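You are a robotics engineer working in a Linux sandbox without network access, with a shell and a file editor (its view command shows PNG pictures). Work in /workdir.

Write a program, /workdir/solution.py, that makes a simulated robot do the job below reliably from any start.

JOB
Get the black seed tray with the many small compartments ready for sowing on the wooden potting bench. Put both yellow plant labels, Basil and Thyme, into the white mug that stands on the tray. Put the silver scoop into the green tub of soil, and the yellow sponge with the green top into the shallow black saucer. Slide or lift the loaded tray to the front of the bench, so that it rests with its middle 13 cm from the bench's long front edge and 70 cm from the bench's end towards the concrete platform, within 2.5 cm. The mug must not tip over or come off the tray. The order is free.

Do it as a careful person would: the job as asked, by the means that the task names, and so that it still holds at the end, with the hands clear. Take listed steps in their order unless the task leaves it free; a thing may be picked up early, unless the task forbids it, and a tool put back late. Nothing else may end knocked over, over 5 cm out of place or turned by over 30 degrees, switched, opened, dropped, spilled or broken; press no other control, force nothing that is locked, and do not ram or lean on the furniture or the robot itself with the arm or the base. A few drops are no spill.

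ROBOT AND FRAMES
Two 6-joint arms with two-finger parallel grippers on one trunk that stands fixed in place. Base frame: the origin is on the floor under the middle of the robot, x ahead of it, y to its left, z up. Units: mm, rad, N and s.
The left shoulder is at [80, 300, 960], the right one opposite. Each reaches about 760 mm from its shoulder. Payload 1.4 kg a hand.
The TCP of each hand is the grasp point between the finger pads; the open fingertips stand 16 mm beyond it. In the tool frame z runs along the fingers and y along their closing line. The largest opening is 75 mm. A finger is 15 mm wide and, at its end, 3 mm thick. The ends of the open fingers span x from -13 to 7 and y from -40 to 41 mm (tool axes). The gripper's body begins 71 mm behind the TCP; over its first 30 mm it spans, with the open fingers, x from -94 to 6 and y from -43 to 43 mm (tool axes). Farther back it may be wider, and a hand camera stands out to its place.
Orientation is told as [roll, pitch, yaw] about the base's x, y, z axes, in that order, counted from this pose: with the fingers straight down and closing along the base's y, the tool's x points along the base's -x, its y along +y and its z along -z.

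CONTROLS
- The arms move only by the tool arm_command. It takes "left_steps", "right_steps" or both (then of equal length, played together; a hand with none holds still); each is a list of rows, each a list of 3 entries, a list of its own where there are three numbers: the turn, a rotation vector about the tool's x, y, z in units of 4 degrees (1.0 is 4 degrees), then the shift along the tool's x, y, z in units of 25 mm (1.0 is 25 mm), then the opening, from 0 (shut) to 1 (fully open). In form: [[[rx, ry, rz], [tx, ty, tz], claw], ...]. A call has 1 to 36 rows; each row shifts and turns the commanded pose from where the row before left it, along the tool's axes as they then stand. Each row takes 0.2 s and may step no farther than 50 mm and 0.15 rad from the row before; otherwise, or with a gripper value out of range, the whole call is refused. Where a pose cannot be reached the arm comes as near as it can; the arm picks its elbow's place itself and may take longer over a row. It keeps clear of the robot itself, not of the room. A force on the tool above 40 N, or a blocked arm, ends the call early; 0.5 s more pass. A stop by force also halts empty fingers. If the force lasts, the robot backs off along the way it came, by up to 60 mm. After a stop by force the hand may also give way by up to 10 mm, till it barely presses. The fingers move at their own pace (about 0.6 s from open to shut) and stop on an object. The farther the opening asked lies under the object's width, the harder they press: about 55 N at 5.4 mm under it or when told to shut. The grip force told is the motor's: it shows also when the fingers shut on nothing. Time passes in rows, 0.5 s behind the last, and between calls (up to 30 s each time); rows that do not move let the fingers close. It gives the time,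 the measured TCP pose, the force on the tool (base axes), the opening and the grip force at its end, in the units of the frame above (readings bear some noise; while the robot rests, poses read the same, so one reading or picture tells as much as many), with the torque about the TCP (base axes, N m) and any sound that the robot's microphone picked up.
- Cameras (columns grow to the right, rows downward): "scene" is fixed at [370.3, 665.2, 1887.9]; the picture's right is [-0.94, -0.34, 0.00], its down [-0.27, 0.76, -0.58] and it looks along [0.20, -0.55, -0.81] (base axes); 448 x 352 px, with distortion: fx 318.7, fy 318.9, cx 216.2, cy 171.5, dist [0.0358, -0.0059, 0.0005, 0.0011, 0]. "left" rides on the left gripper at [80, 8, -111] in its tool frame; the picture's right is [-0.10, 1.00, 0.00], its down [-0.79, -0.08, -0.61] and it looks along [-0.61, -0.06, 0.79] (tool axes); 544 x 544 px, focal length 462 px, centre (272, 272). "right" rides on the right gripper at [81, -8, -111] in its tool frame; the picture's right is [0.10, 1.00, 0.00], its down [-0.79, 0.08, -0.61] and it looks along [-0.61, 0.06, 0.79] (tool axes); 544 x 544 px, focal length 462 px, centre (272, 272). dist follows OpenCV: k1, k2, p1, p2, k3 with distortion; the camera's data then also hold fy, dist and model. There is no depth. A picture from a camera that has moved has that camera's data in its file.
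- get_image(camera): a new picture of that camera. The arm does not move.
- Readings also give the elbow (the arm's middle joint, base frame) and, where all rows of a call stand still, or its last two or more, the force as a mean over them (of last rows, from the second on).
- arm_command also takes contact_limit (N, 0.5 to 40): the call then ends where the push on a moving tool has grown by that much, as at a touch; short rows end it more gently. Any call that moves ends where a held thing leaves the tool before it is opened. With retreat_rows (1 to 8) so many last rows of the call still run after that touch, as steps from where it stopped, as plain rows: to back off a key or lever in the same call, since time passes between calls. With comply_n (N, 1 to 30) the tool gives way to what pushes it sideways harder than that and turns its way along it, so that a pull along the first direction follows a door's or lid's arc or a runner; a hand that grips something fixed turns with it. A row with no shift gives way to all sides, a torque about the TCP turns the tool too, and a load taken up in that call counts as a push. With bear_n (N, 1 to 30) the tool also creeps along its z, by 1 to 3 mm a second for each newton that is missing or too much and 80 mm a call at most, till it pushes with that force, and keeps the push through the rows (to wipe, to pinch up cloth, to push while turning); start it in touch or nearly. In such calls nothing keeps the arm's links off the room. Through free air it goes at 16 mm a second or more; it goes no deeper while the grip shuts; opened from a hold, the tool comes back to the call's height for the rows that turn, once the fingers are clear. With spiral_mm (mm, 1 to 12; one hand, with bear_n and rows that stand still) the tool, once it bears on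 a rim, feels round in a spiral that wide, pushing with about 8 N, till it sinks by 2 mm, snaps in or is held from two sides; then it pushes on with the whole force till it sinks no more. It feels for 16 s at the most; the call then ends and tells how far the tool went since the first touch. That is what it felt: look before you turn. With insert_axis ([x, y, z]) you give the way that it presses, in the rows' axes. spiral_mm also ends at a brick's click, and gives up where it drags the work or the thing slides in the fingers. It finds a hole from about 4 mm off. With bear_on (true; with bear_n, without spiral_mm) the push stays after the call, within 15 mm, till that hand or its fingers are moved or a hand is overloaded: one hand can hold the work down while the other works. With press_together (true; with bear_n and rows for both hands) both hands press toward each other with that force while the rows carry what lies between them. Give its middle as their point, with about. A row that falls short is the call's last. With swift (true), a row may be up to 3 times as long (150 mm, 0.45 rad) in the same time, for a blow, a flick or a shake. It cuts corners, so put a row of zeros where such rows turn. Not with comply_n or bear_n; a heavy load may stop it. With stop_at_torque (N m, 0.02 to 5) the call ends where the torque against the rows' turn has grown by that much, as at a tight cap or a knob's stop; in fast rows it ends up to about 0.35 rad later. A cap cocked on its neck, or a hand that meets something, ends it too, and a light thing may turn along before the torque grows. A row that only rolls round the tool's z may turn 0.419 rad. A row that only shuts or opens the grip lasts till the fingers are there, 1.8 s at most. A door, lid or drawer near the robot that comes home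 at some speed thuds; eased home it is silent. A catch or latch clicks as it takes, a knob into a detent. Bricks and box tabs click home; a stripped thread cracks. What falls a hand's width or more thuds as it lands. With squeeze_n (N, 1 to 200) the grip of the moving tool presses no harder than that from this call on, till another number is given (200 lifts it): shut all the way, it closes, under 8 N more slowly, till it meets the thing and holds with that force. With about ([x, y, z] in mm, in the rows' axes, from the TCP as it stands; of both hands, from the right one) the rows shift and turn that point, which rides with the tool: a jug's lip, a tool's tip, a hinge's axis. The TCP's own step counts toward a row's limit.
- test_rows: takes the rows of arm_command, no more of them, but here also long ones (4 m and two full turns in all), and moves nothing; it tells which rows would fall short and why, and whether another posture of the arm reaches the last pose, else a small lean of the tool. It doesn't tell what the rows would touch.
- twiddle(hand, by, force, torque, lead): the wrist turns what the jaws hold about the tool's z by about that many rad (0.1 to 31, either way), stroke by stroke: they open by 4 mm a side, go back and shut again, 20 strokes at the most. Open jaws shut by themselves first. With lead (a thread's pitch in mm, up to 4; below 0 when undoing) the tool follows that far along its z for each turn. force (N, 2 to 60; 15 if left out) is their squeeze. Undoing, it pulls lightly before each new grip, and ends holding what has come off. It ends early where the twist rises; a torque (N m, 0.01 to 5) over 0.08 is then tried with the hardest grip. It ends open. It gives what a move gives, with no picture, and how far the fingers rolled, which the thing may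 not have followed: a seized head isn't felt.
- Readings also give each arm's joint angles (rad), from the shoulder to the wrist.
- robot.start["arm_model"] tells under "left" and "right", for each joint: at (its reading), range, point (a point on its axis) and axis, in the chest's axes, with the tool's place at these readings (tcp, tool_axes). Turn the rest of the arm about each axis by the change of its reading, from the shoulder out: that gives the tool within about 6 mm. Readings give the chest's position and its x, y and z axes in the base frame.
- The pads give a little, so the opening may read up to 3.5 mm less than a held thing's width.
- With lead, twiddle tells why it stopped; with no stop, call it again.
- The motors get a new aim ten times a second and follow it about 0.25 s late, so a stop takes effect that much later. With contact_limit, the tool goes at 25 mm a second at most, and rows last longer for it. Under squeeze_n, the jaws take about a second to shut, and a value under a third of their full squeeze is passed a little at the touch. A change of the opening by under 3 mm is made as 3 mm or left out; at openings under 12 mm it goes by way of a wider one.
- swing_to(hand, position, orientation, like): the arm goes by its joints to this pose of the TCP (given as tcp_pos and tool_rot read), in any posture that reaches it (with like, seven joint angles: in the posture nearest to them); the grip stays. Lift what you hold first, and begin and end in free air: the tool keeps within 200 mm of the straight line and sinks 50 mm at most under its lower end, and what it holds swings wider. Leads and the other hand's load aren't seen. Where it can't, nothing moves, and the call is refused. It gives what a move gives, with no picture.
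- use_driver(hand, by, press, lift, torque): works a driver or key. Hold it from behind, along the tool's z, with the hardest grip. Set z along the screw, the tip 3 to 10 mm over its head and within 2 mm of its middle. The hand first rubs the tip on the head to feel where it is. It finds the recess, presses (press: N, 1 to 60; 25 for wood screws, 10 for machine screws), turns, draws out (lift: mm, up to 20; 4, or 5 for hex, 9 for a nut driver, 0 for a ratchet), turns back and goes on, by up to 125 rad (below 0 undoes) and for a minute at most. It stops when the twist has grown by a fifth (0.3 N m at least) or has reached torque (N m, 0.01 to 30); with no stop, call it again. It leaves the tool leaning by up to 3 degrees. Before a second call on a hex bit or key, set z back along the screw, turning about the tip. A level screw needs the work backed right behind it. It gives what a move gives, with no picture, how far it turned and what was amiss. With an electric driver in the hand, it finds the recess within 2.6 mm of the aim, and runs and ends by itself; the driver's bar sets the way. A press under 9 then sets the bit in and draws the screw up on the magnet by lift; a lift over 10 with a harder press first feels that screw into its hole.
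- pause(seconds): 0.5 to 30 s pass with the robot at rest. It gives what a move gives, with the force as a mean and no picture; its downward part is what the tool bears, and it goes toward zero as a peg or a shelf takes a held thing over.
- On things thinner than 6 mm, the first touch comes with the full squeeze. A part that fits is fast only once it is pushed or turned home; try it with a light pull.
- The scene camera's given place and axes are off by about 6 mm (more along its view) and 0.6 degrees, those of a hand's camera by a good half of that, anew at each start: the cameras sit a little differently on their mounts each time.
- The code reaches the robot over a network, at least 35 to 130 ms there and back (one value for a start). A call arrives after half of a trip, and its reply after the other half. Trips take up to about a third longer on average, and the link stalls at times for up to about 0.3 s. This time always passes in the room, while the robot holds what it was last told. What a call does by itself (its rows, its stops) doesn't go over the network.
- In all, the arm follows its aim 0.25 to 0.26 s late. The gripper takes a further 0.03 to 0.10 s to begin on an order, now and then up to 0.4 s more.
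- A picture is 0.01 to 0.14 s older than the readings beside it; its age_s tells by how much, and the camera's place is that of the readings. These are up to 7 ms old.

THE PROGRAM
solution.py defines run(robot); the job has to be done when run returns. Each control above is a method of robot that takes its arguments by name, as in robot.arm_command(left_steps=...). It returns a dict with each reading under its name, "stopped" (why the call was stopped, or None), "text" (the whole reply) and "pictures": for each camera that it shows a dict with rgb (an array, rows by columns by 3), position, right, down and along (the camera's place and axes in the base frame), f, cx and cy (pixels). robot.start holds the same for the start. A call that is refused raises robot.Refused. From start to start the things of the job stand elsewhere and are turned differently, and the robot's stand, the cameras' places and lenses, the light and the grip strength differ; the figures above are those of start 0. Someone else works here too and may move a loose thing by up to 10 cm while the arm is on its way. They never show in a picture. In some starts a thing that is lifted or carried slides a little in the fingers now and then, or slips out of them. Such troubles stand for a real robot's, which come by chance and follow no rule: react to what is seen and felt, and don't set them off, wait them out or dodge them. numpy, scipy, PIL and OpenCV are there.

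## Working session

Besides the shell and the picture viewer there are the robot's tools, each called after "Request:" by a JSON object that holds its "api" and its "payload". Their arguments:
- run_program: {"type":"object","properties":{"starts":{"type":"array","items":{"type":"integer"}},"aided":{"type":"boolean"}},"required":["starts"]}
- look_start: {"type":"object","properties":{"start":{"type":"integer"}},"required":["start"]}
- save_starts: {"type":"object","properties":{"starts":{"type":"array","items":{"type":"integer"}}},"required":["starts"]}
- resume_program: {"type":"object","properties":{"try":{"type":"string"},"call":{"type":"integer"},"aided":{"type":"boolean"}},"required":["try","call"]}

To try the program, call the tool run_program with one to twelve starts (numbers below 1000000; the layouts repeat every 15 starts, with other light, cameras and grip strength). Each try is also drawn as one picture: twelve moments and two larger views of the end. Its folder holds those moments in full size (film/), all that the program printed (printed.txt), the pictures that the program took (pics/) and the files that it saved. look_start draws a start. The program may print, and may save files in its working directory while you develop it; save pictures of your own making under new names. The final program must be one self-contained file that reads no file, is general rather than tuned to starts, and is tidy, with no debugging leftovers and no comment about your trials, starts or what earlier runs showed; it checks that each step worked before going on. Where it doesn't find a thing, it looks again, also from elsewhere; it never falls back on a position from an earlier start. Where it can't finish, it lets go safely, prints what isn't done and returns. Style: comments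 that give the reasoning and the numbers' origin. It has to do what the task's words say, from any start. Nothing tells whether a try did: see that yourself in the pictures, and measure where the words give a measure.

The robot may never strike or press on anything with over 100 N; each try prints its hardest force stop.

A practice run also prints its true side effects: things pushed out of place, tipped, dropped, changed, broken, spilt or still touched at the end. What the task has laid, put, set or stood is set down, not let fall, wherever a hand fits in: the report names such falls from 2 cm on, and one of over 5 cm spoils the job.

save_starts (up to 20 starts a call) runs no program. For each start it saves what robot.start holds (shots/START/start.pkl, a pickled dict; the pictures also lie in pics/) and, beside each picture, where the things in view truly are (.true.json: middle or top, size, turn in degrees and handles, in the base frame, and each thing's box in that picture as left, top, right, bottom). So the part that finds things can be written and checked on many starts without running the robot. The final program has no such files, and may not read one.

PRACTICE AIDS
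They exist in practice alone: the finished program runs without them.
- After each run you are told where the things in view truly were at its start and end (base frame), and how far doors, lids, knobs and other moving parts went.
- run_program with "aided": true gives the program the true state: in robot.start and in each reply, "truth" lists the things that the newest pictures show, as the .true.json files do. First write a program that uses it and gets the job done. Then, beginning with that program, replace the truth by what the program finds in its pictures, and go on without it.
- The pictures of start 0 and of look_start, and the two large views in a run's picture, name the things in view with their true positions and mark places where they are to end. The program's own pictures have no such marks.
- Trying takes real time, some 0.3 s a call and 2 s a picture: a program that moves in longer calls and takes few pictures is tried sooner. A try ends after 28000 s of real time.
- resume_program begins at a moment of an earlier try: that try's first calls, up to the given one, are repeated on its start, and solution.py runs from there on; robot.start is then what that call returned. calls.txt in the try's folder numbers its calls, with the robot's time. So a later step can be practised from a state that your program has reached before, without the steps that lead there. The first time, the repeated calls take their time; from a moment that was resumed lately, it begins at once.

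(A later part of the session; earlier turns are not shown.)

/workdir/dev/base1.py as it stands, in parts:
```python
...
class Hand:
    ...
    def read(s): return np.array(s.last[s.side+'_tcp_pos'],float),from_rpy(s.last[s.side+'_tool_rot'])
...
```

```bash
cd /workdir/dev; cat src/e_find.py src/f_plan.py
```

```text
# ---------------------------------------------------------------- finding things

def silhouette(view, things):
    mask = np.zeros(view.free.shape, np.uint8)
    for thing in things:
        for body in thing.bodies():
            hull = cv2.convexHull(np.round(view.project(body) * 16).astype(np.int32))
            if thing.colour == "rim":
                cv2.polylines(mask, [hull], True, 1, 3, shift=4)
            else:
                cv2.fillConvexPoly(mask, hull, 1, shift=4)
    return mask


def without(views, things):
    """Copies of pictures that leave out where the things stand."""
    copies = [copy.copy(view) for view in views]
    for view in copies:
        view.free = view.free * (1 - cv2.dilate(silhouette(view, things), disc(3)))
    return copies


def evidence(view, kind):
    """For each pixel, 1 if it speaks for this kind of thing, down to -1 if against it."""
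    def like(colour):
        return view.likeness[colour].astype(np.float32) / 255

    if kind is Mug:
        image = like("rim")
    elif kind is Label:              # closed over the lettering
        image = 2 * cv2.morphologyEx(like("yellow"), cv2.MORPH_CLOSE, disc(2)) - 1
    elif kind in (Tray, Saucer):     # their glints, and what is in or over them, say little
        image = like("black") - like("wood") - 0.2 * (like("silver") + like("sponge"))
    elif kind in (Tub, Sponge):      # nor do the soil, or the sheen on the sponge's top
        image = like(kind.colour) - like("wood") - 0.2 * like("metal")
    elif kind is Scoop:              # much of it mirrors the wood
        image = 1.35 * np.minimum(1.5 * like("silver"), 1) - 0.35
    else:
        image = 2 * like(kind.colour) - 1
    return image * view.free


def seen_share(view, thing):
    """How much of a thing's outline lies in the free part of a picture."""
    return float(view.sample(view.free, np.vstack(thing.bodies())[None]).mean())


def best_views(views, thing, count=5):
    def worth(view):
        return seen_share(view, thing) / np.linalg.norm(view.c - at(thing.xy, thing.z)) * (0.2 + view.located)
    return [view for view in sorted(views, key=worth, reverse=True)[:count] if seen_share(view, thing) > 0.15]


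def climb(score, start, steps, finest):
    """Maximises a score by steps along each coordinate, halving them down to a share finest."""
    best, value, scale = np.array(start, float), score(np.array(start, float)), 1.0
    while scale >= finest:
        before = value
        for k in np.nonzero(steps)[0]:
            for sign in (1, -1):
                trial = best.copy()
                trial[k] += sign * scale * steps[k]
                if (result := score(trial)) > value:
                    best, value = trial, result
                    break
        if value == before:
            scale /= 2
    return best, value


def covered(things, views, images):
    return sum(cv2.sumElems(cv2.copyTo(image, silhouette(view, things)))[0] for view, image in zip(views, images))


def fit(things, views, step=4.0):
    """Shifts and turns things of one kind till they cover the most evidence; gives that too."""
    kind = type(things[0])
    poses, value = np.ravel([thing.pose for thing in things]), 0.0
    steps = np.tile([step, step, step if kind.period else 0], len(things))

    def posed(poses):
        return [kind(pose) for pose in poses.reshape(-1, 3)]

    def on_lines(poses):
        points = kind(poses).to_world(kind.lines[1])[None]
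        return sum(view.sample(image, points).sum() for view, image in zip(views, images))

    if kind is not Mug:
        images = [evidence(view, kind) for view in views]
        poses, value = climb(lambda poses: covered(posed(poses), views, images), poses, steps, 0.06)
    for sigma in (8, 4, 2) if kind.lines else ():
        images = [blur(view.likeness[kind.lines[0]], sigma) for view in views]
        poses, value = climb(on_lines, poses, steps * sigma / 8, 0.1)
    return posed(poses), value


def agreement(things, views):
    """1 if the things' colour fills their silhouettes and ends there, about 0 for a chance place."""
    inner, outer = [], []
    for view in views:
        image, mask = evidence(view, type(things[0])), silhouette(view, things)
        inner.append(image[(mask & view.free) > 0])
        outer.append(image[(cv2.dilate(mask, disc(12)) - cv2.dilate(mask, disc(3))) & view.free > 0])
    inner, outer = np.concatenate(inner + [[]]), np.concatenate(outer + [[]])
    if min(len(inner), len(outer)) < 150:
        return 0.0
    return float(inner.mean() - outer.mean()) / (1 if isinstance(things[0], Mug) else 2)


def overlaid(views, images, points):
    """The mean of images at points; each counts by how finely it shows a level there."""
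    total, weight = 0.0, 0.3
    for view, image in zip(views, images):
        sharp = np.minimum(1e3 * (view.c[2] - BENCH_Z) / np.linalg.norm(points - view.c, axis=2) ** 2, 4) ** 2
        total += view.sample(image, points) * sharp
        weight += view.sample(view.free.astype(np.float32), points) * sharp
    return (total / weight).astype(np.float32)


def candidates(kind, views, centre, half, taken, count):
    """The places where a kind's ground plan best matches all pictures laid over each other,
    leaving out those that other things have taken."""
    sample = kind((0, 0, 0))
    points = np.vstack(sample.bodies())
    reach = np.linalg.norm(points[:, :2], axis=1).max() + 15
    step = 2.0 if kind in (Label, Mug) else 4.0
    grid = Grid(centre, np.add(half, reach), step)
    images = [blur(evidence(view, kind), 1.5) for view in views]
    # A tall thing smears away from the cameras at its foot, and towards them at its top.
    levels = points[:, 2].mean() + np.array([-0.8, 0.8]) * points[:, 2].std()
    fused = np.minimum(*(overlaid(views, images, grid.points(z)) for z in levels))
    fused -= fused.min()
    level = grid.points(sample.z)
    patch = Grid((0, 0), step * (int(reach / step) + 0.5), step).points(sample.z) + [step / 2, step / 2, 0]
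    found, vacant = [], (np.abs(level[..., :2] - centre[:2]) < half).all(2)
    for thing in taken:
        vacant &= thing.outside(level, flat=True) > 0
    for yaw in np.arange(0, kind.period or 1, 8):
        gap = kind((0, 0, yaw)).outside(patch, flat=True)
        if kind is Mug:
            gap = np.abs(np.linalg.norm(patch[..., :2], axis=2) - 43) - 3
        inside, ring = gap < 0, (gap > 2) & (gap < 14)
        match = vacant * cv2.filter2D(fused, -1, inside / inside.sum() - 0.5 * ring / ring.sum(),
                                      borderType=cv2.BORDER_CONSTANT)
        for row, column in np.argwhere((match == cv2.dilate(match, disc(4))) & (match > 0.6 * match.max())):
            found.append((match[row, column], kind((*grid.to_world((column, row)), yaw))))
    chosen = []
    for _, thing in sorted(found, key=lambda item: -item[0]):
        if all(np.linalg.norm(thing.xy - other.xy) > 12
               or abs(wrap(thing.yaw - other.yaw, kind.period or 1)) > 20 for other in chosen):
            chosen.append(thing)
        if len(chosen) == count:
            break
    return chosen


def find(kind, views, centre, half, taken):
    """The best match of a kind within half of centre, and its agreement."""
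    best = None, 0.0
    for guess in candidates(kind, views, centre, half, taken, 4):
        some = best_views(views, guess)
        things = fit([guess], some)[0]
        quality = agreement(things, some)
        if quality > best[1] and (np.abs(things[0].xy - centre[:2]) < np.add(half, 20)).all():
            best = things[0], quality
    return best


def find_labels(views, centre, half, taken, count):
    """One label, or two that may lie across each other, and their agreement."""
    guesses = candidates(Label, views, centre, half, taken, 3 if count == 1 else 30)
    if not guesses:
        return [], 0.0
    groups = []
    for first in guesses[:4]:
        some = best_views(views, first, 4)
        images = [evidence(view, Label) for view in some]
        masks = {id(guess): [silhouette(view, [guess]) for view in some] for guess in guesses}

        def added(other):
            return sum(image[theirs > mine].sum() for image, theirs, mine
                       in zip(images, masks[id(other)], masks[id(first)]))

        partners = sorted((other for other in guesses if other is not first), key=added, reverse=True)
        groups += [[first]] if count == 1 else [[first, other] for other in partners[:2]]
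    some = list({id(view): view for group in groups[:1] for label in group
                 for view in best_views(views, label, 3)}.values())
    labels = max((fit(group, some, 2.0) for group in groups), key=lambda result: result[1], default=[[]])[0]
    return labels, min((agreement(labels, best_views(views, label, 3)) for label in labels), default=0.0)


def filled(vessel, kind, views):
    """The share of a vessel's mouth that shows a kind's colour, in the pictures that see it best."""
    mouth, rim = vessel.hollow[1::2]
    points = Grid(vessel.xy, mouth, 2.0).points(vessel.z + rim)
    points = points[np.linalg.norm(points[..., :2] - vessel.xy, axis=2) < mouth - 4][None]
    shares = []
    for view in best_views(views, vessel):
        if (seen := view.sample(view.free, points)).mean() > 0.3:
            shares.append(view.sample(view.likeness[kind.colour], points).sum() / 255 / seen.sum())
    note("filled", vessel.name, np.array(shares) * 100)
    return float(np.mean(shares)) if shares else 0.0


def find_corner(views):
    """The bench's front corner at the robot's left, as a flat pose whose yaw points to the back.

    Along an edge the light board meets the dark below it: at the board's top, or, where a camera
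    looks at that side of it, at its underside."""
    grid = Grid((600, 100), (250, 750), 2.0)
    points, steps = grid.points(BENCH_Z), []
    for axis, inward in ((0, 1), (1, -1)):
        total, seen = 0, 1.0
        for view in views:
            level = points - BOARD * UP * (inward * (points[..., axis:axis + 1] - view.c[axis]) > 0)
            free = cv2.erode(view.sample(view.free, level) * view.resolves(level), disc(3))
            light = blur(np.log(view.sample(blur(view.rgb[..., 0], 0.8), level) + 12), 1)
            total = total + np.clip(inward * np.gradient(light, axis=1 - axis), -0.08, 0.08) * free
            seen = seen + free
        steps.append((total / seen).astype(np.float32))

    def line_scores(image, points):
        cells = grid.to_cell(points).astype(np.float32)
        return cv2.remap(image, cells[..., 0], cells[..., 1], cv2.INTER_LINEAR).sum(1)

    best = -np.inf, None
    depths, widths = np.arange(370.0, 600), np.arange(430.0, 820)
    for yaw in np.arange(-12, 12.1, 0.25):
        back, left = heading(yaw), heading(yaw + 90)
        front = line_scores(steps[0], depths[:, None, None] * back + np.arange(-600, 600, 4)[:, None] * left)
        along = depths[front.argmax()] + np.arange(0, 300, 4)
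        end = line_scores(steps[1], widths[:, None, None] * left + along[:, None] * back)
        if front.max() + end.max() > best[0]:
            corner = depths[front.argmax()] * back + widths[end.argmax()] * left
            best = front.max() + end.max(), at(corner, yaw), min(front.max() / 300, end.max() / 75)
    return best[1:]


def edge_shown(label, other, views):
    """How plainly a label's edge shows where it crosses the other: only the upper one's does."""
    points = Grid(label.xy, 60, 0.5).points(label.z + 3)
    gap = label.outside(points, flat=True)
    edge = points[(np.abs(gap) < 0.25) & (other.outside(points, flat=True) < -2)]
    if len(edge) < 10:
        return 0.0
    normal = np.stack([label.outside(edge + step, flat=True) - label.outside(edge - step, flat=True)
                       for step in np.eye(3) / 2], -1)
    across = edge[:, None] + normal[:, None] * np.arange(-2.5, 2.6, 0.5)[:, None]
    contrasts = []
    for view in views:
        seen = view.sample(view.free, across).min(1) > 0
        if seen.mean() > 0.5:
            profile = view.sample(blur(view.rgb, 0.5).sum(2), across[seen])
            profile = cv2.blur(profile, (1, 7))
            contrasts.append(np.percentile(profile[:, :5].max(1) - profile[:, 3:].min(1), 35))
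    return float(np.mean(contrasts)) if contrasts else 0.0


def fit_held(grip, view, tool):
    """The grip as a picture of the hand shows it. Between flat fingers a thing can only slide along
    them and turn about their closing line; a slide is believed if it explains the picture far better."""
    image = evidence(view, grip.kind)

    def slid(by):
        return grip._replace(pose=compose(grip.pose, (np.array([by[0], 0, by[1]]), turn(1, np.radians(by[2])))))

    def shown(by):
        return [grip.kind.in_space(slid(by).frame(tool))]

    def score(by):       # where the picture leaves a slide open, it is taken to be small
        return covered(shown(by), [view], [image]) - 40 * np.abs(by).sum()

    by = max((climb(score, (0, 0, angle), np.full(3, 4.0), 0.1) for angle in (0, -20, 20)),
             key=lambda result: result[1])[0]
    before, after = (agreement(shown(each), [view]) for each in (np.zeros(3), by))
    note("hold", view.opening, by, before, after)
    return slid(by) if after > max(grip.kind.enough, before + 0.12) else grip


# ---------------------------------------------------------------- planning

# The functions of this part give (cost, option) pairs; a cost of 1 is about a degree off the best.

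def label_grips(label, others, side):
    """A flat label can only be pinched by its edges, with the fingertips on the bench: across the
    stem, along the head beside the stem, or across the head. The last grip of the list serves when
    the head points at the robot, and takes the label into the mug head first."""
    azimuth = bearing(at(label.xy, 0) - SWIVEL[side])
    for yaw, place, opening, width, cost in ((0, (0, 0), 26, 11, 10), (90, (35, -19), 48, 35.5, 0),
                                             (-90, (35, 19), 48, 35.5, 0), (0, (39, 0), 75, 62, 15),
                                             (180, (-36, 0), 26, 11, 70)):
        # The wrist is softest in the arm's plane: fingers far apart in it may miss the 2 mm edge.
        cost += 0.8 * width * abs(np.sin(np.radians(label.yaw + yaw - azimuth)))
        for tilt in range(-15, 46, 5):
            R = attitude(yaw, tilt)
            corners = np.array([[-8, 0, 15.5], [6, 0, 15.5]]) @ R.T
            touch = corners[corners[:, 2].argmin()] if abs(tilt) > 5 else corners.mean(0)
            grip = Grip(Label, (at(place, -corners[:, 2].min()) - at(touch, 0), R), opening, width)
            # The fingers' way over the bench should not cross the other label.
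            p, R = grip.tool(label.frame())
            way = p + np.array([(x, sign * y / 2, 15) for x in (-8, 6) for sign in (1, -1)
                                for y in (width + 2, (width + opening) / 2, opening + 6)]) @ R.T
            crowded = any((other.outside(way, flat=True) < 1).any() for other in others)
            yield cost + abs(tilt) + 150 * crowded, grip


def label_places(grip, mug, side, second):
    """Where a label may be let go. It leans away from the robot, and settles that way; so the
    first goes in further back and the second in front of it."""
    head_first = grip.pose[1][0, 0] > 0.5
    azimuth = bearing(at(mug.xy, 0) - SWIVEL[side])
    for yaw, steep, gap in itertools.product(range(-45, 46, 15), range(60, 91, 5), (5, 15, 25, 35, 45)):
        R = turn(2, np.radians(azimuth + yaw)) @ turn(1, -np.radians(steep))
        run = (75 - gap) / np.tan(np.radians(steep))         # from its foot to the rim's height
        ahead = (-6 if second else 2) - 0.25 * run if head_first else (-13 if second else 2) - 0.5 * run
        foot = at(mug.xy, mug.z + Mug.hollow[2] + gap) + ahead * heading(azimuth + yaw)
        yield abs(steep - 75) + abs(yaw) / 3 + 0.7 * gap, (foot + 52.5 * R[:, 0], R @ turn(2, np.pi * head_first))


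def sponge_grips():
    """Across its width. Being soft and light, it gives way to fingers that stand a little askew."""
    for flip, tilt, roll, askew, back in itertools.product((0, 180), range(0, 56, 5), (0, -10, 10),
                                                           (0, -10, 10), (0, 12, 24)):
        R = turn(2, np.radians(flip + askew)) @ turn(0, np.radians(roll)) @ attitude(0, tilt)
        yield (abs(tilt - 35) + 2 * abs(roll) + 3 * abs(askew) + back,
               Grip(Sponge, (at(-back * heading(flip), 21 + abs(roll) / 2), R), 75, 60))


def sponge_places(grip, saucer, side):
    square = bearing(at(saucer.xy, 0) - SWIVEL[side]) - bearing(-grip.pose[1][:, 0])
    for yaw in range(-60, 61, 10):
        yield abs(yaw), (at(saucer.xy, saucer.z + Saucer.hollow[2]), turn(2, np.radians(square + yaw)))


def scoop_grips():
    """Across the handle. That is round, so the hand may lean to either side of it."""
    for flip, tilt, roll, u in itertools.product((0, 180), range(-20, 51, 10), range(-40, 41, 10), (45, 60, 75)):
        R = turn(1, -SCOOP_RISE) @ turn(0, np.radians(roll)) @ attitude(flip, tilt)
        yield (abs(tilt - 15) / 3 + abs(roll) / 2 + (u - 45) / 2,
               Grip(Scoop, (np.array([u, 0, 15.5 + u * SCOOP_RISE]) - 3 * R[:, 2], R), 46, 18))


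def scoop_places(tub):
    """The scoop is longer than the tub is wide: its tip stands on the soil, 60 mm from the middle,
    and its handle lies on the opposite rim, or comes to lie there."""
    for yaw, pitch, roll in itertools.product(range(0, 360, 15), (24, 28, 32), (0, -12, 12, -24, 24)):
        R = turn(2, np.radians(yaw)) @ turn(1, -np.radians(pitch)) @ turn(0, np.radians(roll))
        tip = at(tub.xy, tub.z + Tub.hollow[2]) - 60 * heading(yaw)
        yield 3 * (pitch - 24) + abs(roll), (tip + 109 * R[:, 0], R)


def tray_grips(tray, mug, way):
    """On a rib or the rim, with the fingertips 14 mm deep in the cells beside it. The tray follows
    best if the pull goes through the middle of its weight, most of which is the mug's."""
    across = np.cross(UP, way) / np.linalg.norm(way)
    cells_u, cells_v = (Tray.ribs_u[1:] + Tray.ribs_u[:-1]) / 2, (Tray.ribs_v[1:] + Tray.ribs_v[:-1]) / 2
    ribs = [(u, v, yaw) for u in cells_u for v in Tray.ribs_v for yaw in (0, 180)]
    ribs += [(u, v, yaw) for u in Tray.ribs_u for v in cells_v for yaw in (90, -90)]
    for (u, v, yaw), tilt in itertools.product(ribs, range(0, 51, 5)):
        R = attitude(yaw, tilt)
        lever = (tray.to_world([u, v, 0]) - at((tray.xy + 2 * mug.xy) / 3, 0)) @ across
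        yield (abs(lever) + abs(tilt - 25) / 2,
               Grip(Tray, (np.array([u, v, 38]) - 15 * R[:, 2] + tilt / 10 * heading(yaw), R), 32, 10))
```

```bash
cd /workdir/dev; sed -n 1,260p src/g_job.py
```

```text
# ---------------------------------------------------------------- the job

# Poses of the left hand (x, y, z, yaw, tilt, spin) whose pictures overlap and together cover the
# bench as far as the arm reaches; the right hand takes their mirror images. The spun ones look
# down more steeply, and the middle ones see the same grain as the other hand.
SWEEP = [(380, 510, 1075, 32, 22, 0), (430, 350, 1075, 8, 22, 0), (420, 180, 1075, -16, 22, 0),
         (400, 30, 1075, -25, 26, 0), (420, -80, 1070, -42, 44, 20), (430, -50, 1080, -43, 40, 100),
         (490, 130, 1090, -22, 35, 100), (510, 330, 1090, 4, 35, 100), (470, 500, 1090, 26, 35, 90),
         (500, 400, 1090, 13, 35, -100), (500, 210, 1090, -12, 35, -100)]
# Later sweeps go higher, over what has been put in mug and tub, and look from a little elsewhere.
SWEEP_SHIFTS = [0, (-15, 0, 25, 0, 5, 0), (-20, 20, 25, 3, 5, 0), (-25, -15, 25, -3, 6, 0)]
PARKED = (330, 400, 1060, 20, 18, 0)
HOVER = 60                       # how far a hand stands back from its grip to look at the thing
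SOME = 0.012                     # share of a vessel's mouth from which a thing shows in it
TRAY_GOAL = (130, -700, 0)       # from the bench's corner, as the job gives it


def own_pose(hand, place, shift=0):
    sign = 1 if hand.side == "left" else -1
    x, y, z, yaw, tilt, spin = np.add(place, shift)
    return hand.to_true((np.array([x, sign * y, z], float), attitude(sign * yaw, tilt, sign * spin)))


class Job:
    def __init__(self, robot):
        self.hands = self.right, self.left = Hand(robot, "right"), Hand(robot, "left")
        self.things, self.corner = {}, None
        self.under = []          # the second label, while things[Label] is the upper one
        self.in_mug = 0
        self.shifts = itertools.chain(SWEEP_SHIFTS[:1], itertools.cycle(SWEEP_SHIFTS[1:]))

    def other(self, hand):
        return self.left if hand is self.right else self.right

    def obstacles(self, *but):
        roomy = {Mug: FullMug, Tub: Tub if Scoop in self.things else FullTub}
        found = [roomy.get(kind, kind)(thing.pose)
                 for kind, thing in self.things.items() if kind not in (Label, *but)]
        return found + ([] if self.corner is None else [Backdrop(self.corner)])

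    def go(self, hand, pose, near=None, step=32):
        """Travels clear of everything; near is a kind that is given only the room it really takes."""
        other = self.other(hand)
        obstacles = self.obstacles(near) + ([self.things[near]] if near else [])
        hand.travel(pose, obstacles + [Arm(other, other.pose())], step)

    def park(self, hand):
        if distance(hand.pose(), own_pose(hand, PARKED))[0] > 20:
            self.go(hand, own_pose(hand, PARKED))

    def rise(self, hand):
        """Straight up, out of whatever the hand is in and above the tub's rim."""
        pose, balls, obstacles = hand.pose(), hand.balls(), self.obstacles()
        for lift in range(0, 160, 10):
            if room(shifted(pose, (lift - 85) * UP), balls, []) > 10 < room(shifted(pose, lift * UP), balls, obstacles):
                break
        if lift:
            hand.move(shifted(pose, lift * UP), step=12)

    def let_go(self, hand):
        opening, hand.held = hand.held.opening, None
        hand.grip(opening)
        hand.advance(shifted(backed_off(hand.pose(), 50), 25 * UP), step=10)
        hand.grip(75, rest=2)

    def clear_hands(self):
        """Puts back what a hand still holds, and parks both."""
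        for hand in self.hands:
            if hand.held and hand.still_holds():
                self.rise(hand)
                self.go(hand, shifted(hand.taken_at, 45 * UP), step=22)
                hand.settle(shifted(hand.taken_at, 15 * UP))
                hand.advance(shifted(hand.taken_at, -5 * UP), step=4)
                self.let_go(hand)
            elif hand.claw == 0:         # it may be shut on the tray
                hand.grip(hand.opening + 20)
            self.rise(hand)
        for hand in sorted(self.hands, key=lambda hand: distance(hand.pose(), own_pose(hand, PARKED))[0]):
            self.park(hand)
            if hand.astray():
                hand.aim = hand.reading()
                self.park(hand)
            if hand.claw < 1:
                hand.grip(75)

    # ------------------------------------------------------------ looking

    def survey_bench(self):
        """Finds everything afresh, and gives the pictures."""
        survey, shift = Survey(), next(self.shifts)
        self.things, self.under, self.corner = {}, [], None
        for hand in self.hands:
            hand.survey, hand.bias = survey, np.zeros(3)
        for hand in self.hands:
            for place in SWEEP:
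                hand.travel(own_pose(hand, place, shift), [])
                hand.look()
            hand.travel(own_pose(hand, PARKED), [])
            survey.calibrate_mount(hand.side)
        survey.anchor()
        views = list(survey.views)
        corner, sharpness = find_corner(views)
        note("corner", corner, sharpness, sum(view.located for view in views))
        if sharpness < 0.015:            # a true edge gives twice that or more
            raise Failed("the bench's corner was not found")
        self.corner, survey.front = corner, corner[0] + 25
        self.locate_all(views)
        return views

    def locate_all(self, views):
        centre, half = Thing(self.corner).to_world([190, -620, 0]), (185, 580)
        for kind in (Tray, Mug, Tub, Saucer, Brush):
            self.locate(kind, views, centre, half)
        # In the black saucer the sponge stands out less than a heap of labels does on the wood.
        if not (self.shows_in(Saucer, Sponge, views) and self.locate(Sponge, views, self.things[Saucer].xy, 60)):
            self.locate(Sponge, views, centre, half)
        if not self.shows_in(Tub, Scoop, views):
            self.locate(Scoop, views, centre, half)
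        if Mug in self.things:
            self.in_mug = max(self.in_mug, 1) if self.shows_in(Mug, Label, views) else 0
        self.locate(Label, views, centre, half)

    def shows_in(self, vessel, kind, views):
        return vessel in self.things and filled(self.things[vessel], kind, views) > SOME

    def need(self, *kinds):
        for kind in kinds:
            if kind not in self.things:
                raise Failed(f"the {kind.name} was not found")

    def locate(self, kind, views, centre, half):
        """Finds a thing afresh, or forgets it; tells which."""
        self.things.pop(kind, None)
        taken = [self.things[other] for other in (Tray, Tub) if other in self.things and kind is not Mug]
        if kind is not Label:
            thing, quality = find(kind, views, centre, half, taken)
            note(kind.name, thing and thing.pose, quality)
            if quality > kind.enough:
                self.things[kind] = thing
            return kind in self.things
        self.under = []
        views = without(views, [self.things[other] for other in (Sponge, Tray, Tub) if other in self.things]
                        + [thing for thing in self.obstacles() if isinstance(thing, FullMug)])
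        for count in range(max(1, 2 - self.in_mug), 0, -1):
            labels, quality = find_labels(views, centre, half, taken, count)
            note("labels", [label.pose for label in labels], quality)
            if quality > Label.enough:
                some = best_views(views, labels[0], 3)
                if count == 2 and edge_shown(*labels, some) < edge_shown(*labels[::-1], some):
                    labels.reverse()
                self.things[Label], *self.under = labels
                self.in_mug = min(self.in_mug, 2 - count)
                return True
        return False

    def viewpoint(self, hand, point, arms, turned=None):
        """A pose, clear of the other arm, whose camera has a point in the free part of its picture,
        from near and steep above, and with the hand spun about as asked."""
        sight = MOUNT_AXES[hand.side] @ [0, -0.29, 0.957]            # the ray to row 130
        azimuth, options = bearing(point - SWIVEL[hand.side]), []
        for yaw, tilt, spin, away in itertools.product(range(-60, 61, 20), range(0, 85, 7),
                                                       range(-100, 101, 25), (380, 450, 520)):
            R = attitude(azimuth + yaw, tilt, spin)
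            p = point - R @ (away * sight + MOUNT_PLACE[hand.side])
            cost = np.degrees(np.arccos(-(R @ sight)[2])) + away / 10
            if p[0] > 280:
                options.append((cost + (0 if turned is None else 0.15 * abs(spin - turned)), (p, R)))
        balls, obstacles = hand.balls(), self.obstacles()
        return cheapest(options, hand.strain, lambda pose: tight(room(pose, balls, obstacles), 30, 31),
                        lambda pose: tight(min(Arm(hand, pose).gap(arm) for arm in arms), 40, 80))[1]

    def watch(self, vessel, hand, *poses):
        """Posts the other hand's camera over a vessel, clear of a hand that will take these poses.
        The flat saucer shows to the hand that fills it."""
        eye = self.other(hand)
        if vessel is Saucer:
            return self.park(eye)
        arms = [Arm(hand, pose) for pose in (hand.pose(), *poses)]
        post = self.viewpoint(eye, self.things[vessel].to_world([0, 0, vessel.hollow[3]]), arms)
        if post is None:
            raise Failed(f"the {vessel.name} cannot be watched")
        self.go(eye, post)

    def look(self, hand):
        other, hidden = self.other(hand), np.zeros((0, 4))
        if hand.held:
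            hidden = placed(hand.held.load(), hand.pose())
        return hand.look(np.vstack([hidden, Arm(other, other.pose()).balls]))

    def search(self, hand, kind):
        """Looks for a thing from three sides, as far round its last place as it may have been moved."""
        old, other, views = self.things[kind], self.other(hand), []
        for shift, turned in (((-50, 0, 0), 0), ((20, 60, 0), -100), ((20, -60, 0), 100)):
            pose = self.viewpoint(hand, at(old.xy, old.z) + shift, [Arm(other, other.pose())], turned)
            if pose is not None:
                self.go(hand, pose)
                views.append(self.look(hand))
        for each in (Tray, Mug) if kind in (Tray, Mug) else (kind,):
            if not self.locate(each, views, self.things[each].xy, 140):
                raise Failed(f"the {each.name} is not where it was")

    def seen_again(self, hand, kind, within):
        """A thing as a new picture shows it, if that is still where it was."""
        old, view = self.things[kind], self.look(hand)
        if kind is Scoop:
            view.hide(placed(Handle.blade, old.frame()))
            note("confirm handle", agreement([Handle(old.pose)], [view]))
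            return old if agreement([Handle(old.pose)], [view]) > Handle.still else None
        before = [old] + (self.under if kind is Label else [])
        after = fit(before, [view], 2.0)[0]
        quality = agreement(after, [view])
        note("confirm", kind.name, after[0].pose - old.pose, agreement(before, [view]), quality, view.located)
        if quality > kind.still and np.linalg.norm(after[0].xy - old.xy) < within:
            return after[0]
        # Where only a short piece of its outline shows, the fit may wander without gaining anything.
        return old if agreement(before, [view]) > max(kind.still, 0.85 * quality) else None

    # ------------------------------------------------------------ taking and putting

    def taking(self, hand, grip, thing):
        """The surcharge on a grip for the reach and the room that it needs."""
        pose, kind = grip.tool(thing.frame()), grip.kind
        if (cost := hand.strain(pose, backed_off(pose, HOVER))) < np.inf:
            cost += tight(room(pose, hand_balls(grip.opening), self.obstacles(kind), bench=False), 2, 12)
            cost += tight(room(pose, BODY, self.obstacles(kind) + [thing]), 4, 12)
        return cost

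    def placing(self, hand, grip, vessel, frames):
        """The cost of the best of the given places in a vessel, and the tool's poses in and above it."""
        balls, load = hand_balls(grip.opening), grip.load()
        obstacles = self.obstacles(grip.kind, type(vessel)) + [vessel]

        def poses(frame):
            inside = grip.tool(frame)
            lowest = (inside[0][2] + load[:, :3] @ inside[1][2] - load[:, 3]).min()
            return inside, shifted(inside, (vessel.z + vessel.hollow[3] + 20 - lowest) * UP)

        return cheapest([(cost, poses(frame)) for cost, frame in frames], lambda way: hand.strain(*way),
                        lambda way: tight(room(way[0], balls, obstacles), 2, 8),
                        lambda way: tight(room(shifted(way[0], 10 * UP), load, [vessel]), 2, 8))

    def take(self, plan):
        """Shuts a hand on a thing; plan() gives the hand and the grip for where it now lies."""
        for _ in range(4):
            hand, grip = plan()
            kind = grip.kind
            note("plan", hand.side, kind.name, grip.pose[0], np.degrees(Rotation.from_matrix(grip.pose[1] @ FINGERS_DOWN).as_euler("yxz")))
            self.go(hand, backed_off(grip.tool(self.things[kind].frame()), HOVER))
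            if thing := self.seen_again(hand, kind, 12):
                self.things[kind] = thing
                pose = grip.tool(thing.frame())
                over = shifted(pose, kind.clear * UP)
                hand.grip(grip.opening, rest=1)
                hand.move(over)
                hand.settle(over)
                hand.advance(shifted(pose, -kind.press * UP), step=4)
                state(hand, "touch")
                hand.level() if kind.press else hand.settle(pose, 3.0, 2)
```

```bash
cd /workdir/dev; sed -n 260,500p src/g_job.py; cat reg.py plan1.py
```

```text
                hand.level() if kind.press else hand.settle(pose, 3.0, 2)
                state(hand, "down")
                if self.seen_again(hand, kind, 8):
                    hand.grip(0, rest=8, squeeze_n=kind.squeeze)
                    state(hand, "shut")
                    if abs(hand.opening - grip.width) < kind.give:
                        return hand, grip
                    hand.grip(grip.opening)
                hand.move(over, step=6)
                hand.move(backed_off(pose, HOVER))
            hand.grip(75, rest=2)
            self.park(self.other(hand))
            self.search(hand, kind)
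        raise Failed(f"the {kind.name} could not be gripped")

    def drag(self, kind, grip_cost):
        """Draws a flat thing that no grip can take to a better place, under the shut fingertips."""
        thing, obstacles, balls = self.things[kind], self.obstacles(kind), hand_balls(0)
        hand = self.left if thing.xy[1] > 0 else self.right
        labels = [self.things[Label], *self.under] if kind is not Label and Label in self.things else []

        def needs(*poses):
            if (cost := hand.strain(*poses)) < np.inf:
                cost += tight(min(room(pose, balls, obstacles, bench=False) for pose in poses), 2, 10)
            return cost

        starts = []
        for top, yaw, tilt in itertools.product(kind.tops, range(-80, 81, 20), range(10, 56, 5)):
            touch = thing.to_world(top)
            R = attitude(bearing(touch - SWIVEL[hand.side]) + yaw, tilt)
            start = touch - R @ [6, 0, 15.5], R
            cost = abs(yaw) / 4 + tilt / 5 + np.linalg.norm(np.subtract(top, kind.tops[0])) / 4
            starts.append((cost + needs(start, backed_off(start, HOVER)), start))
        starts = sorted(starts, key=lambda option: option[0])[:25]

        def press(way):
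            return cheapest(starts, lambda start: needs(*straight(start, shifted(start, way), 25)))

        def free(way):
            now = room(thing.frame(), kind.balls, obstacles + labels, bench=False)
            frames = straight(thing.frame(), shifted(thing.frame(), way), 15)
            depth = (placed(kind.balls, frames[-1])[:, :3] - at(self.corner, 0)) @ heading(self.corner[2])
            gap = min(room(frame, kind.balls, obstacles + labels, bench=False) for frame in frames)
            return tight(depth.min(), 15, 35) + tight(gap, min(now - 1, 5), 6)

        ways = [(length / 6, length * heading(yaw)) for length in (40, 80, 120, 160) for yaw in range(0, 360, 20)]
        way = cheapest(ways, free, lambda way: press(way)[0], lambda way: grip_cost(kind(thing.pose + way)))[1]
        if way is None:
            raise Failed(f"the {kind.name} is out of reach")
        start = press(way)[1]
        note("drag", kind.name, way, np.degrees(np.arccos(-start[1][2, 2])))
        self.park(self.other(hand))
        self.go(hand, backed_off(start, HOVER))
        if self.seen_again(hand, kind, 8):
            hand.grip(0, squeeze_n=10)
            hand.move(shifted(start, 12 * UP))
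            hand.settle(shifted(start, 12 * UP))
            hand.advance(shifted(start, -10 * UP), step=4)
            state(hand, "pressed")
            hand.advance(shifted(hand.pose(), way), step=6)
            state(hand, "dragged")
            hand.move(shifted(start, way + 40 * UP), step=8)
            hand.grip(75)
            self.things[kind] = kind(thing.pose + way)
        self.search(hand, kind)

    def check_hold(self, hand, by_sight=True):
        """Makes sure that the hand still holds its thing, and sees whether that has slid."""
        grip = hand.held
        if not hand.still_holds():
            raise Failed(f"the {grip.kind.name} slipped out")
        if by_sight and grip.kind is not Scoop:      # its blade fills the picture and has no outline there
            view = hand.look()
            hand.held = fit_held(grip, view, hand.survey.tool_of(view))

    def put(self, kind, vessel, grips, places):
        """Takes a thing with the hand that suits, and lets it go in a vessel.
        grips(thing, side) and places(grip, side) give the ways to do each."""
        self.need(kind, vessel)
        known = {}

        def placing(hand, grip):
            key = hand.side, grip.pose[0].tobytes(), grip.pose[1].tobytes()
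            if key not in known:
                known[key] = self.placing(hand, grip, self.things[vessel], places(grip, hand.side))
            return known[key]

        def best_grip(thing):
            options = [(cost, (hand, grip)) for hand in self.hands for cost, grip in grips(thing, hand.side)]
            return cheapest(options, lambda option: self.taking(*option, thing), lambda option: placing(*option)[0])

        def plan():
            for dragged in itertools.count():
                if option := best_grip(self.things[kind])[1]:
                    break
                if dragged == 3 or kind is Scoop:
                    raise Failed(f"no grip takes the {kind.name} into the {vessel.name}")
                self.drag(kind, lambda thing: best_grip(thing)[0])
            hand, pose = option[0], option[1].tool(self.things[kind].frame())
            self.watch(vessel, hand, pose, backed_off(pose, HOVER), *placing(*option)[1])
            return option

        def way_in():
            if poses := placing(hand, hand.held)[1] or placing(hand, grip)[1]:
                return poses
            raise Failed(f"the {vessel.name} is out of reach")

        hand, grip = self.take(plan)
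        eye = hand if vessel is Saucer else self.other(hand)
        hand.held, hand.taken_at = grip, grip.tool(self.things.pop(kind).frame())
        hand.move(shifted(hand.taken_at, 45 * UP), step=6)
        self.check_hold(hand)
        for looks in itertools.count():
            self.go(hand, way_in()[1], vessel, step=22)
            self.check_hold(hand)
            if self.seen_again(eye, vessel, 10):
                break
            if looks == 2:
                raise Failed(f"the {vessel.name} is not where it was")
            self.search(self.other(hand), vessel)
            known.clear()
            self.watch(vessel, hand, *way_in())
        inside, above = way_in()
        self.in_mug += kind is Label     # even if it slips now, unless a survey finds it elsewhere
        hand.settle(above)
        state(hand, "above")
        check(self, "above", hand, vessel)
        hand.advance(shifted(inside, 15 * UP), step=8)
        hand.settle(shifted(inside, 15 * UP))
        hand.advance(shifted(inside, -kind.seat * UP), step=4)
        self.check_hold(hand, by_sight=False)
        state(hand, "inside")
        self.let_go(hand)
        shown = self.shows_in(vessel, kind, [self.look(eye)])
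        check(self, "released", hand, vessel)
        if not shown:
            raise Failed(f"the {kind.name} does not show in the {vessel.name}")

    # ------------------------------------------------------------ the steps

    def put_sponge(self):
        self.put(Sponge, Saucer, lambda *_: sponge_grips(),
                 lambda grip, side: sponge_places(grip, self.things[Saucer], side))

    def put_labels(self):
        while self.in_mug < 2:
            self.put(Label, Mug, lambda label, side: label_grips(label, self.under, side),
                     lambda grip, side: label_places(grip, self.things[Mug], side, self.in_mug))
            if self.under:
                self.things[Label] = self.under.pop()

    def put_scoop(self):
        self.put(Scoop, Tub, lambda *_: scoop_grips(), lambda *_: scoop_places(self.things[Tub]))

    def tray_way(self):
        return at(Thing(self.corner).to_world(TRAY_GOAL)[:2] - self.things[Tray].xy, 0)

    def plan_slide(self):
        tray, way = self.things[Tray], self.tray_way()

        def arriving(option):
            hand, grip = option
            end = shifted(grip.tool(tray.frame()), way)
            return (hand.strain(end, backed_off(end, HOVER))
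                    + tight(room(end, hand_balls(grip.opening), self.obstacles(Tray, Mug)), 5, 15))

        options = [(cost, (hand, grip)) for cost, grip in tray_grips(tray, self.things[Mug], way)
                   for hand in self.hands]
        option = cheapest(options, lambda option: self.taking(*option, tray), arriving)[1]
        if option is None:
            raise Failed("the tray is out of reach")
        return option

    def slide_tray(self):
        self.need(Tray, Mug)
        hand, grip = self.take(self.plan_slide)
        way = self.tray_way()
        end = shifted(grip.tool(self.things[Tray].frame()), way)
        for _ in range(3):               # the tool trails by the tray's friction
            missing = at(end[0] - hand.pose()[0], 0)
            if np.linalg.norm(missing) > 3:
                hand.advance(shifted(hand.pose(), missing), step=7)
        state(hand, "slid")
        hand.relax()
        state(hand, "relaxed")
        for kind in (Tray, Mug):
            self.things[kind] = kind(self.things[kind].pose + way)
        hand.grip(grip.opening)
        hand.move(shifted(end, 25 * UP), step=6)
        hand.move(backed_off(end, HOVER))
        hand.grip(75, rest=2)
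        self.search(hand, Tray)
        note("tray way", self.tray_way())

    def undone(self, views):
        """The steps that a survey shows still to be done, each with what is amiss."""
        things = self.things

        def near(a, b, within):
            return a in things and b in things and np.linalg.norm(things[a].xy - things[b].xy) < within

        checks = [(self.put_sponge, near(Sponge, Saucer, 25), "the sponge is not in the saucer"),
                  (self.put_labels, self.in_mug == 2, "the labels are not both known to be in the mug"),
                  (self.put_scoop, self.shows_in(Tub, Scoop, views), "the scoop is not in the tub"),
                  (self.slide_tray, near(Tray, Mug, 120) and np.linalg.norm(self.tray_way()) < 12,
                   "the tray with the mug is not in its place")]
        return {step: amiss for step, done, amiss in checks if not done}


def run(robot):
    """Looks the bench over and does what is undone; again after any trouble, and to check the end."""
    job, tries = Job(robot), collections.Counter()
    undone = {None: "the bench could not be looked over"}
    for _ in range(12):
        try:
            job.clear_hands()
            undone = job.undone(job.survey_bench())
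            steps = [step for step in undone if tries[step] < 4]
            if not steps:
                break
            # A step that failed waits for the others, which may clear its way; the tray comes last.
            for step in sorted(steps, key=lambda step: (step == job.slide_tray, tries[step])):
                tries[step] += 1
                step()
                job.clear_hands()
        except Failed as reason:
            print(f"Looking again, as {reason}.")
    try:
        job.clear_hands()
    except Failed as reason:
        print(f"The hands are not clear, as {reason}.")
    print(f"Not done: {'; '.join(undone.values())}." if undone else "The job is done.")
# regression of the finding over the cached sweeps
from sw import *
NM={Saucer:'black pot saucer',Tub:'green soil tub',Scoop:'soil scoop',Tray:'seed tray',Mug:'enamel mug',Brush:'hand brush',Sponge:'sponge'}
def job_on(S):
    j=Job.__new__(Job); j.things={}; j.under=[]; j.in_mug=0; j.corner,sh=find_corner(S.views); return j
def report(name):
    S,T=get(name); j=job_on(S); Q={}
    def note(*a):
        if a[0]!='filled': Q[a[0]]=a[-1]
    sol.note=note; t=time.time(); j.locate_all(S.views)
    off=j.things[Tray].xy-T['seed tray'][0]['centre'][:2] if Tray in j.things else 0; out=[]
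    for k,nm in NM.items():
        q=Q.get(k.name,0); x=T.get(nm,[None])[0]
        if k not in j.things: out.append('%s -%.2f%s'%(k.name[:3],q,'' if k is Scoop and x['centre'][2]>930 else '!!')); continue
        d=np.linalg.norm(j.things[k].xy-off-x['centre'][:2]+[16*(k is Mug),0]) if x else 0
        dy=wrap(j.things[k].yaw-x['yaw']) if k is Scoop else 0
        out.append('%s %.2f%s'%(k.name[:3],q,'(%.0f,%.0f)!!'%(d,dy) if d>14 or abs(dy)>6 else ''))
    L=([j.things[Label]]+j.under) if Label in j.things else []; TL=[x for x in T['plant label'] if x['centre'][2]<920]
    err=[round(min([np.linalg.norm(l.xy-off-x['centre'][:2]) for x in TL]+[999])) for l in L]
    print(name[9:],*out,'L%d/%d %.2f'%(len(L),len(TL),Q['labels']),err,'mug',j.in_mug,'!!' if len(L)!=len(TL) or max(err+[0])>10 else '',flush=True)
if __name__=='__main__':
    names=sorted(os.path.basename(f)[:-4] for f in glob.glob('sw/*%s*.pkl'%(sys.argv[3] if len(sys.argv)>3 else '')))
    for n in names[int(sys.argv[1])::int(sys.argv[2])]: report(n)
from plan0 import *
import sol
sol.note=lambda *a:None
def job_of(n):
    S,th=scene(n); j=Job.__new__(Job); j.left=FH('left',S); j.right=FH('right',S); j.hands=j.right,j.left
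    j.things={k:k(v.pose) for k,v in th.items() if not isinstance(k,str)}; L=[Label(l.pose) for l in th['labels']]; j.things[Label]=L[0]; j.under=L[1:]; j.corner=th['corner']; j.in_mug=0
    for h in j.hands: h.held=None; h.reply={h.side+'_opening':75}
    return j
def tilt_of(R): return np.degrees(np.arccos(-R[2,2]))
def desc(g): return '%s%s'%(g.pose[0].round(),np.degrees(Rotation.from_matrix(g.pose[1]@FINGERS_DOWN).as_euler("yxz")).round())
def plan(j,hand,vessel,grips,places):
    t=time.time(); pl=lambda g:j.placing(hand,g,j.things[vessel],places(g))
    c,g=cheapest(grips,lambda g:j.taking(hand,g,j.things[g.kind]),lambda g:pl(g)[0])
    if g is None: return 'NONE take=%s %.0fs'%(cheapest(grips,lambda g:j.taking(hand,g,j.things[g.kind]))[0],time.time()-t)
    i=pl(g)[1][0]; f=g.frame(i); pose=g.tool(j.things[g.kind].frame())
    arms=[Arm(hand,p) for p in (own_pose(hand,PARKED),pose,backed_off(pose,60),*pl(g)[1])]; m=j.things[vessel].to_world([0,0,vessel.hollow[3]])
    post=j.viewpoint(j.other(hand),m,arms)
    return 'c%.0f %s -> t%.0f z%.0f y%.0f p%.0f r%.0f eye %s %.0fs'%(c,desc(g),tilt_of(i[1]),i[0][2],bearing(f[1][:,0]),np.degrees(np.arcsin(f[1][2,0])),np.degrees(np.arcsin(f[1][2,1])),post and (post[0]+post[1]@[80,0,-111]-m).round(),time.time()-t)
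if __name__=='__main__':
  for n in map(int,sys.argv[2:]):
    j=job_of(n); out=[]
    if 'L' in sys.argv[1]:
      for k in range(2):
        out.append(plan(j,j.right,Mug,list(label_grips(j.things[Label],j.under,'right')),lambda g:label_places(g,j.things[Mug],'right',k)))
        if j.under: j.things[Label]=j.under.pop()
    if 'S' in sys.argv[1]: out.append(plan(j,j.right,Saucer,list(sponge_grips()),lambda g:sponge_places(g,j.things[Saucer],'right')))
    if 'C' in sys.argv[1]: out.append(plan(j,j.left,Tub,list(scoop_grips()),lambda g:scoop_places(j.things[Tub])))
    if 'T' in sys.argv[1]:
        for k in (Sponge,Scoop): del j.things[k]
        t=time.time()
        try: h,g=j.plan_slide(); out.append('%s %s way %s %.0fs'%(h.side,desc(g),j.tray_way()[:2].round(),time.time()-t))
        except Failed as e: out.append(str(e))
    print(n,' | '.join(out))
```

```bash
cd /workdir/dev; cat > build.py <<'E'
import sys,glob,os,re
here=os.path.dirname(os.path.abspath(__file__))
src=''.join(open(f).read() for f in sorted(glob.glob(here+'/src/*.py')))
open(here+'/sol.py','w').write(src)
if len(sys.argv)>1:
    if sys.argv[1]=='final':
        out=re.sub(r'(?m)^ *(note|state|check)\(.*\n','',src)
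    else:
        out=src+''.join('\n\n'+open(here+'/'+f).read() for f in sys.argv[1:])
    compile(out,'solution.py','exec')
    open(here+'/../solution.py','w').write(out)
E
python3 build.py final; wc -l ../solution.py; (python3 reg.py 0 2 > r0.txt 2>&1 &) ; timeout 560 python3 reg.py 1 2 > r1.txt 2>&1; wc -l r0.txt r1.txt; grep -h '!!' r0.txt r1.txt | sed 's/bru [0-9.]*([0-9,]*)!!//' | grep '!!'
```

```text
1760 ../solution.py
  40 r0.txt
  39 r1.txt
  79 total
35_5 sau 0.93 tub 0.81 sco 0.54 tra 0.80 mug 0.43  spo 0.72(15,0)!! L0/0 0.00 [] mug 1 
31_3 sau 0.58 tub 0.89 sco 0.53 tra 0.81 mug 0.25 bru 0.70 spo 0.61 L0/1 0.00 [] mug 0 !!
35_6 sau 0.87 tub 0.70 sco -0.00 tra 0.83 mug 0.46 bru 0.72 spo 0.55(17,0)!! L0/0 0.00 [] mug 1 
```

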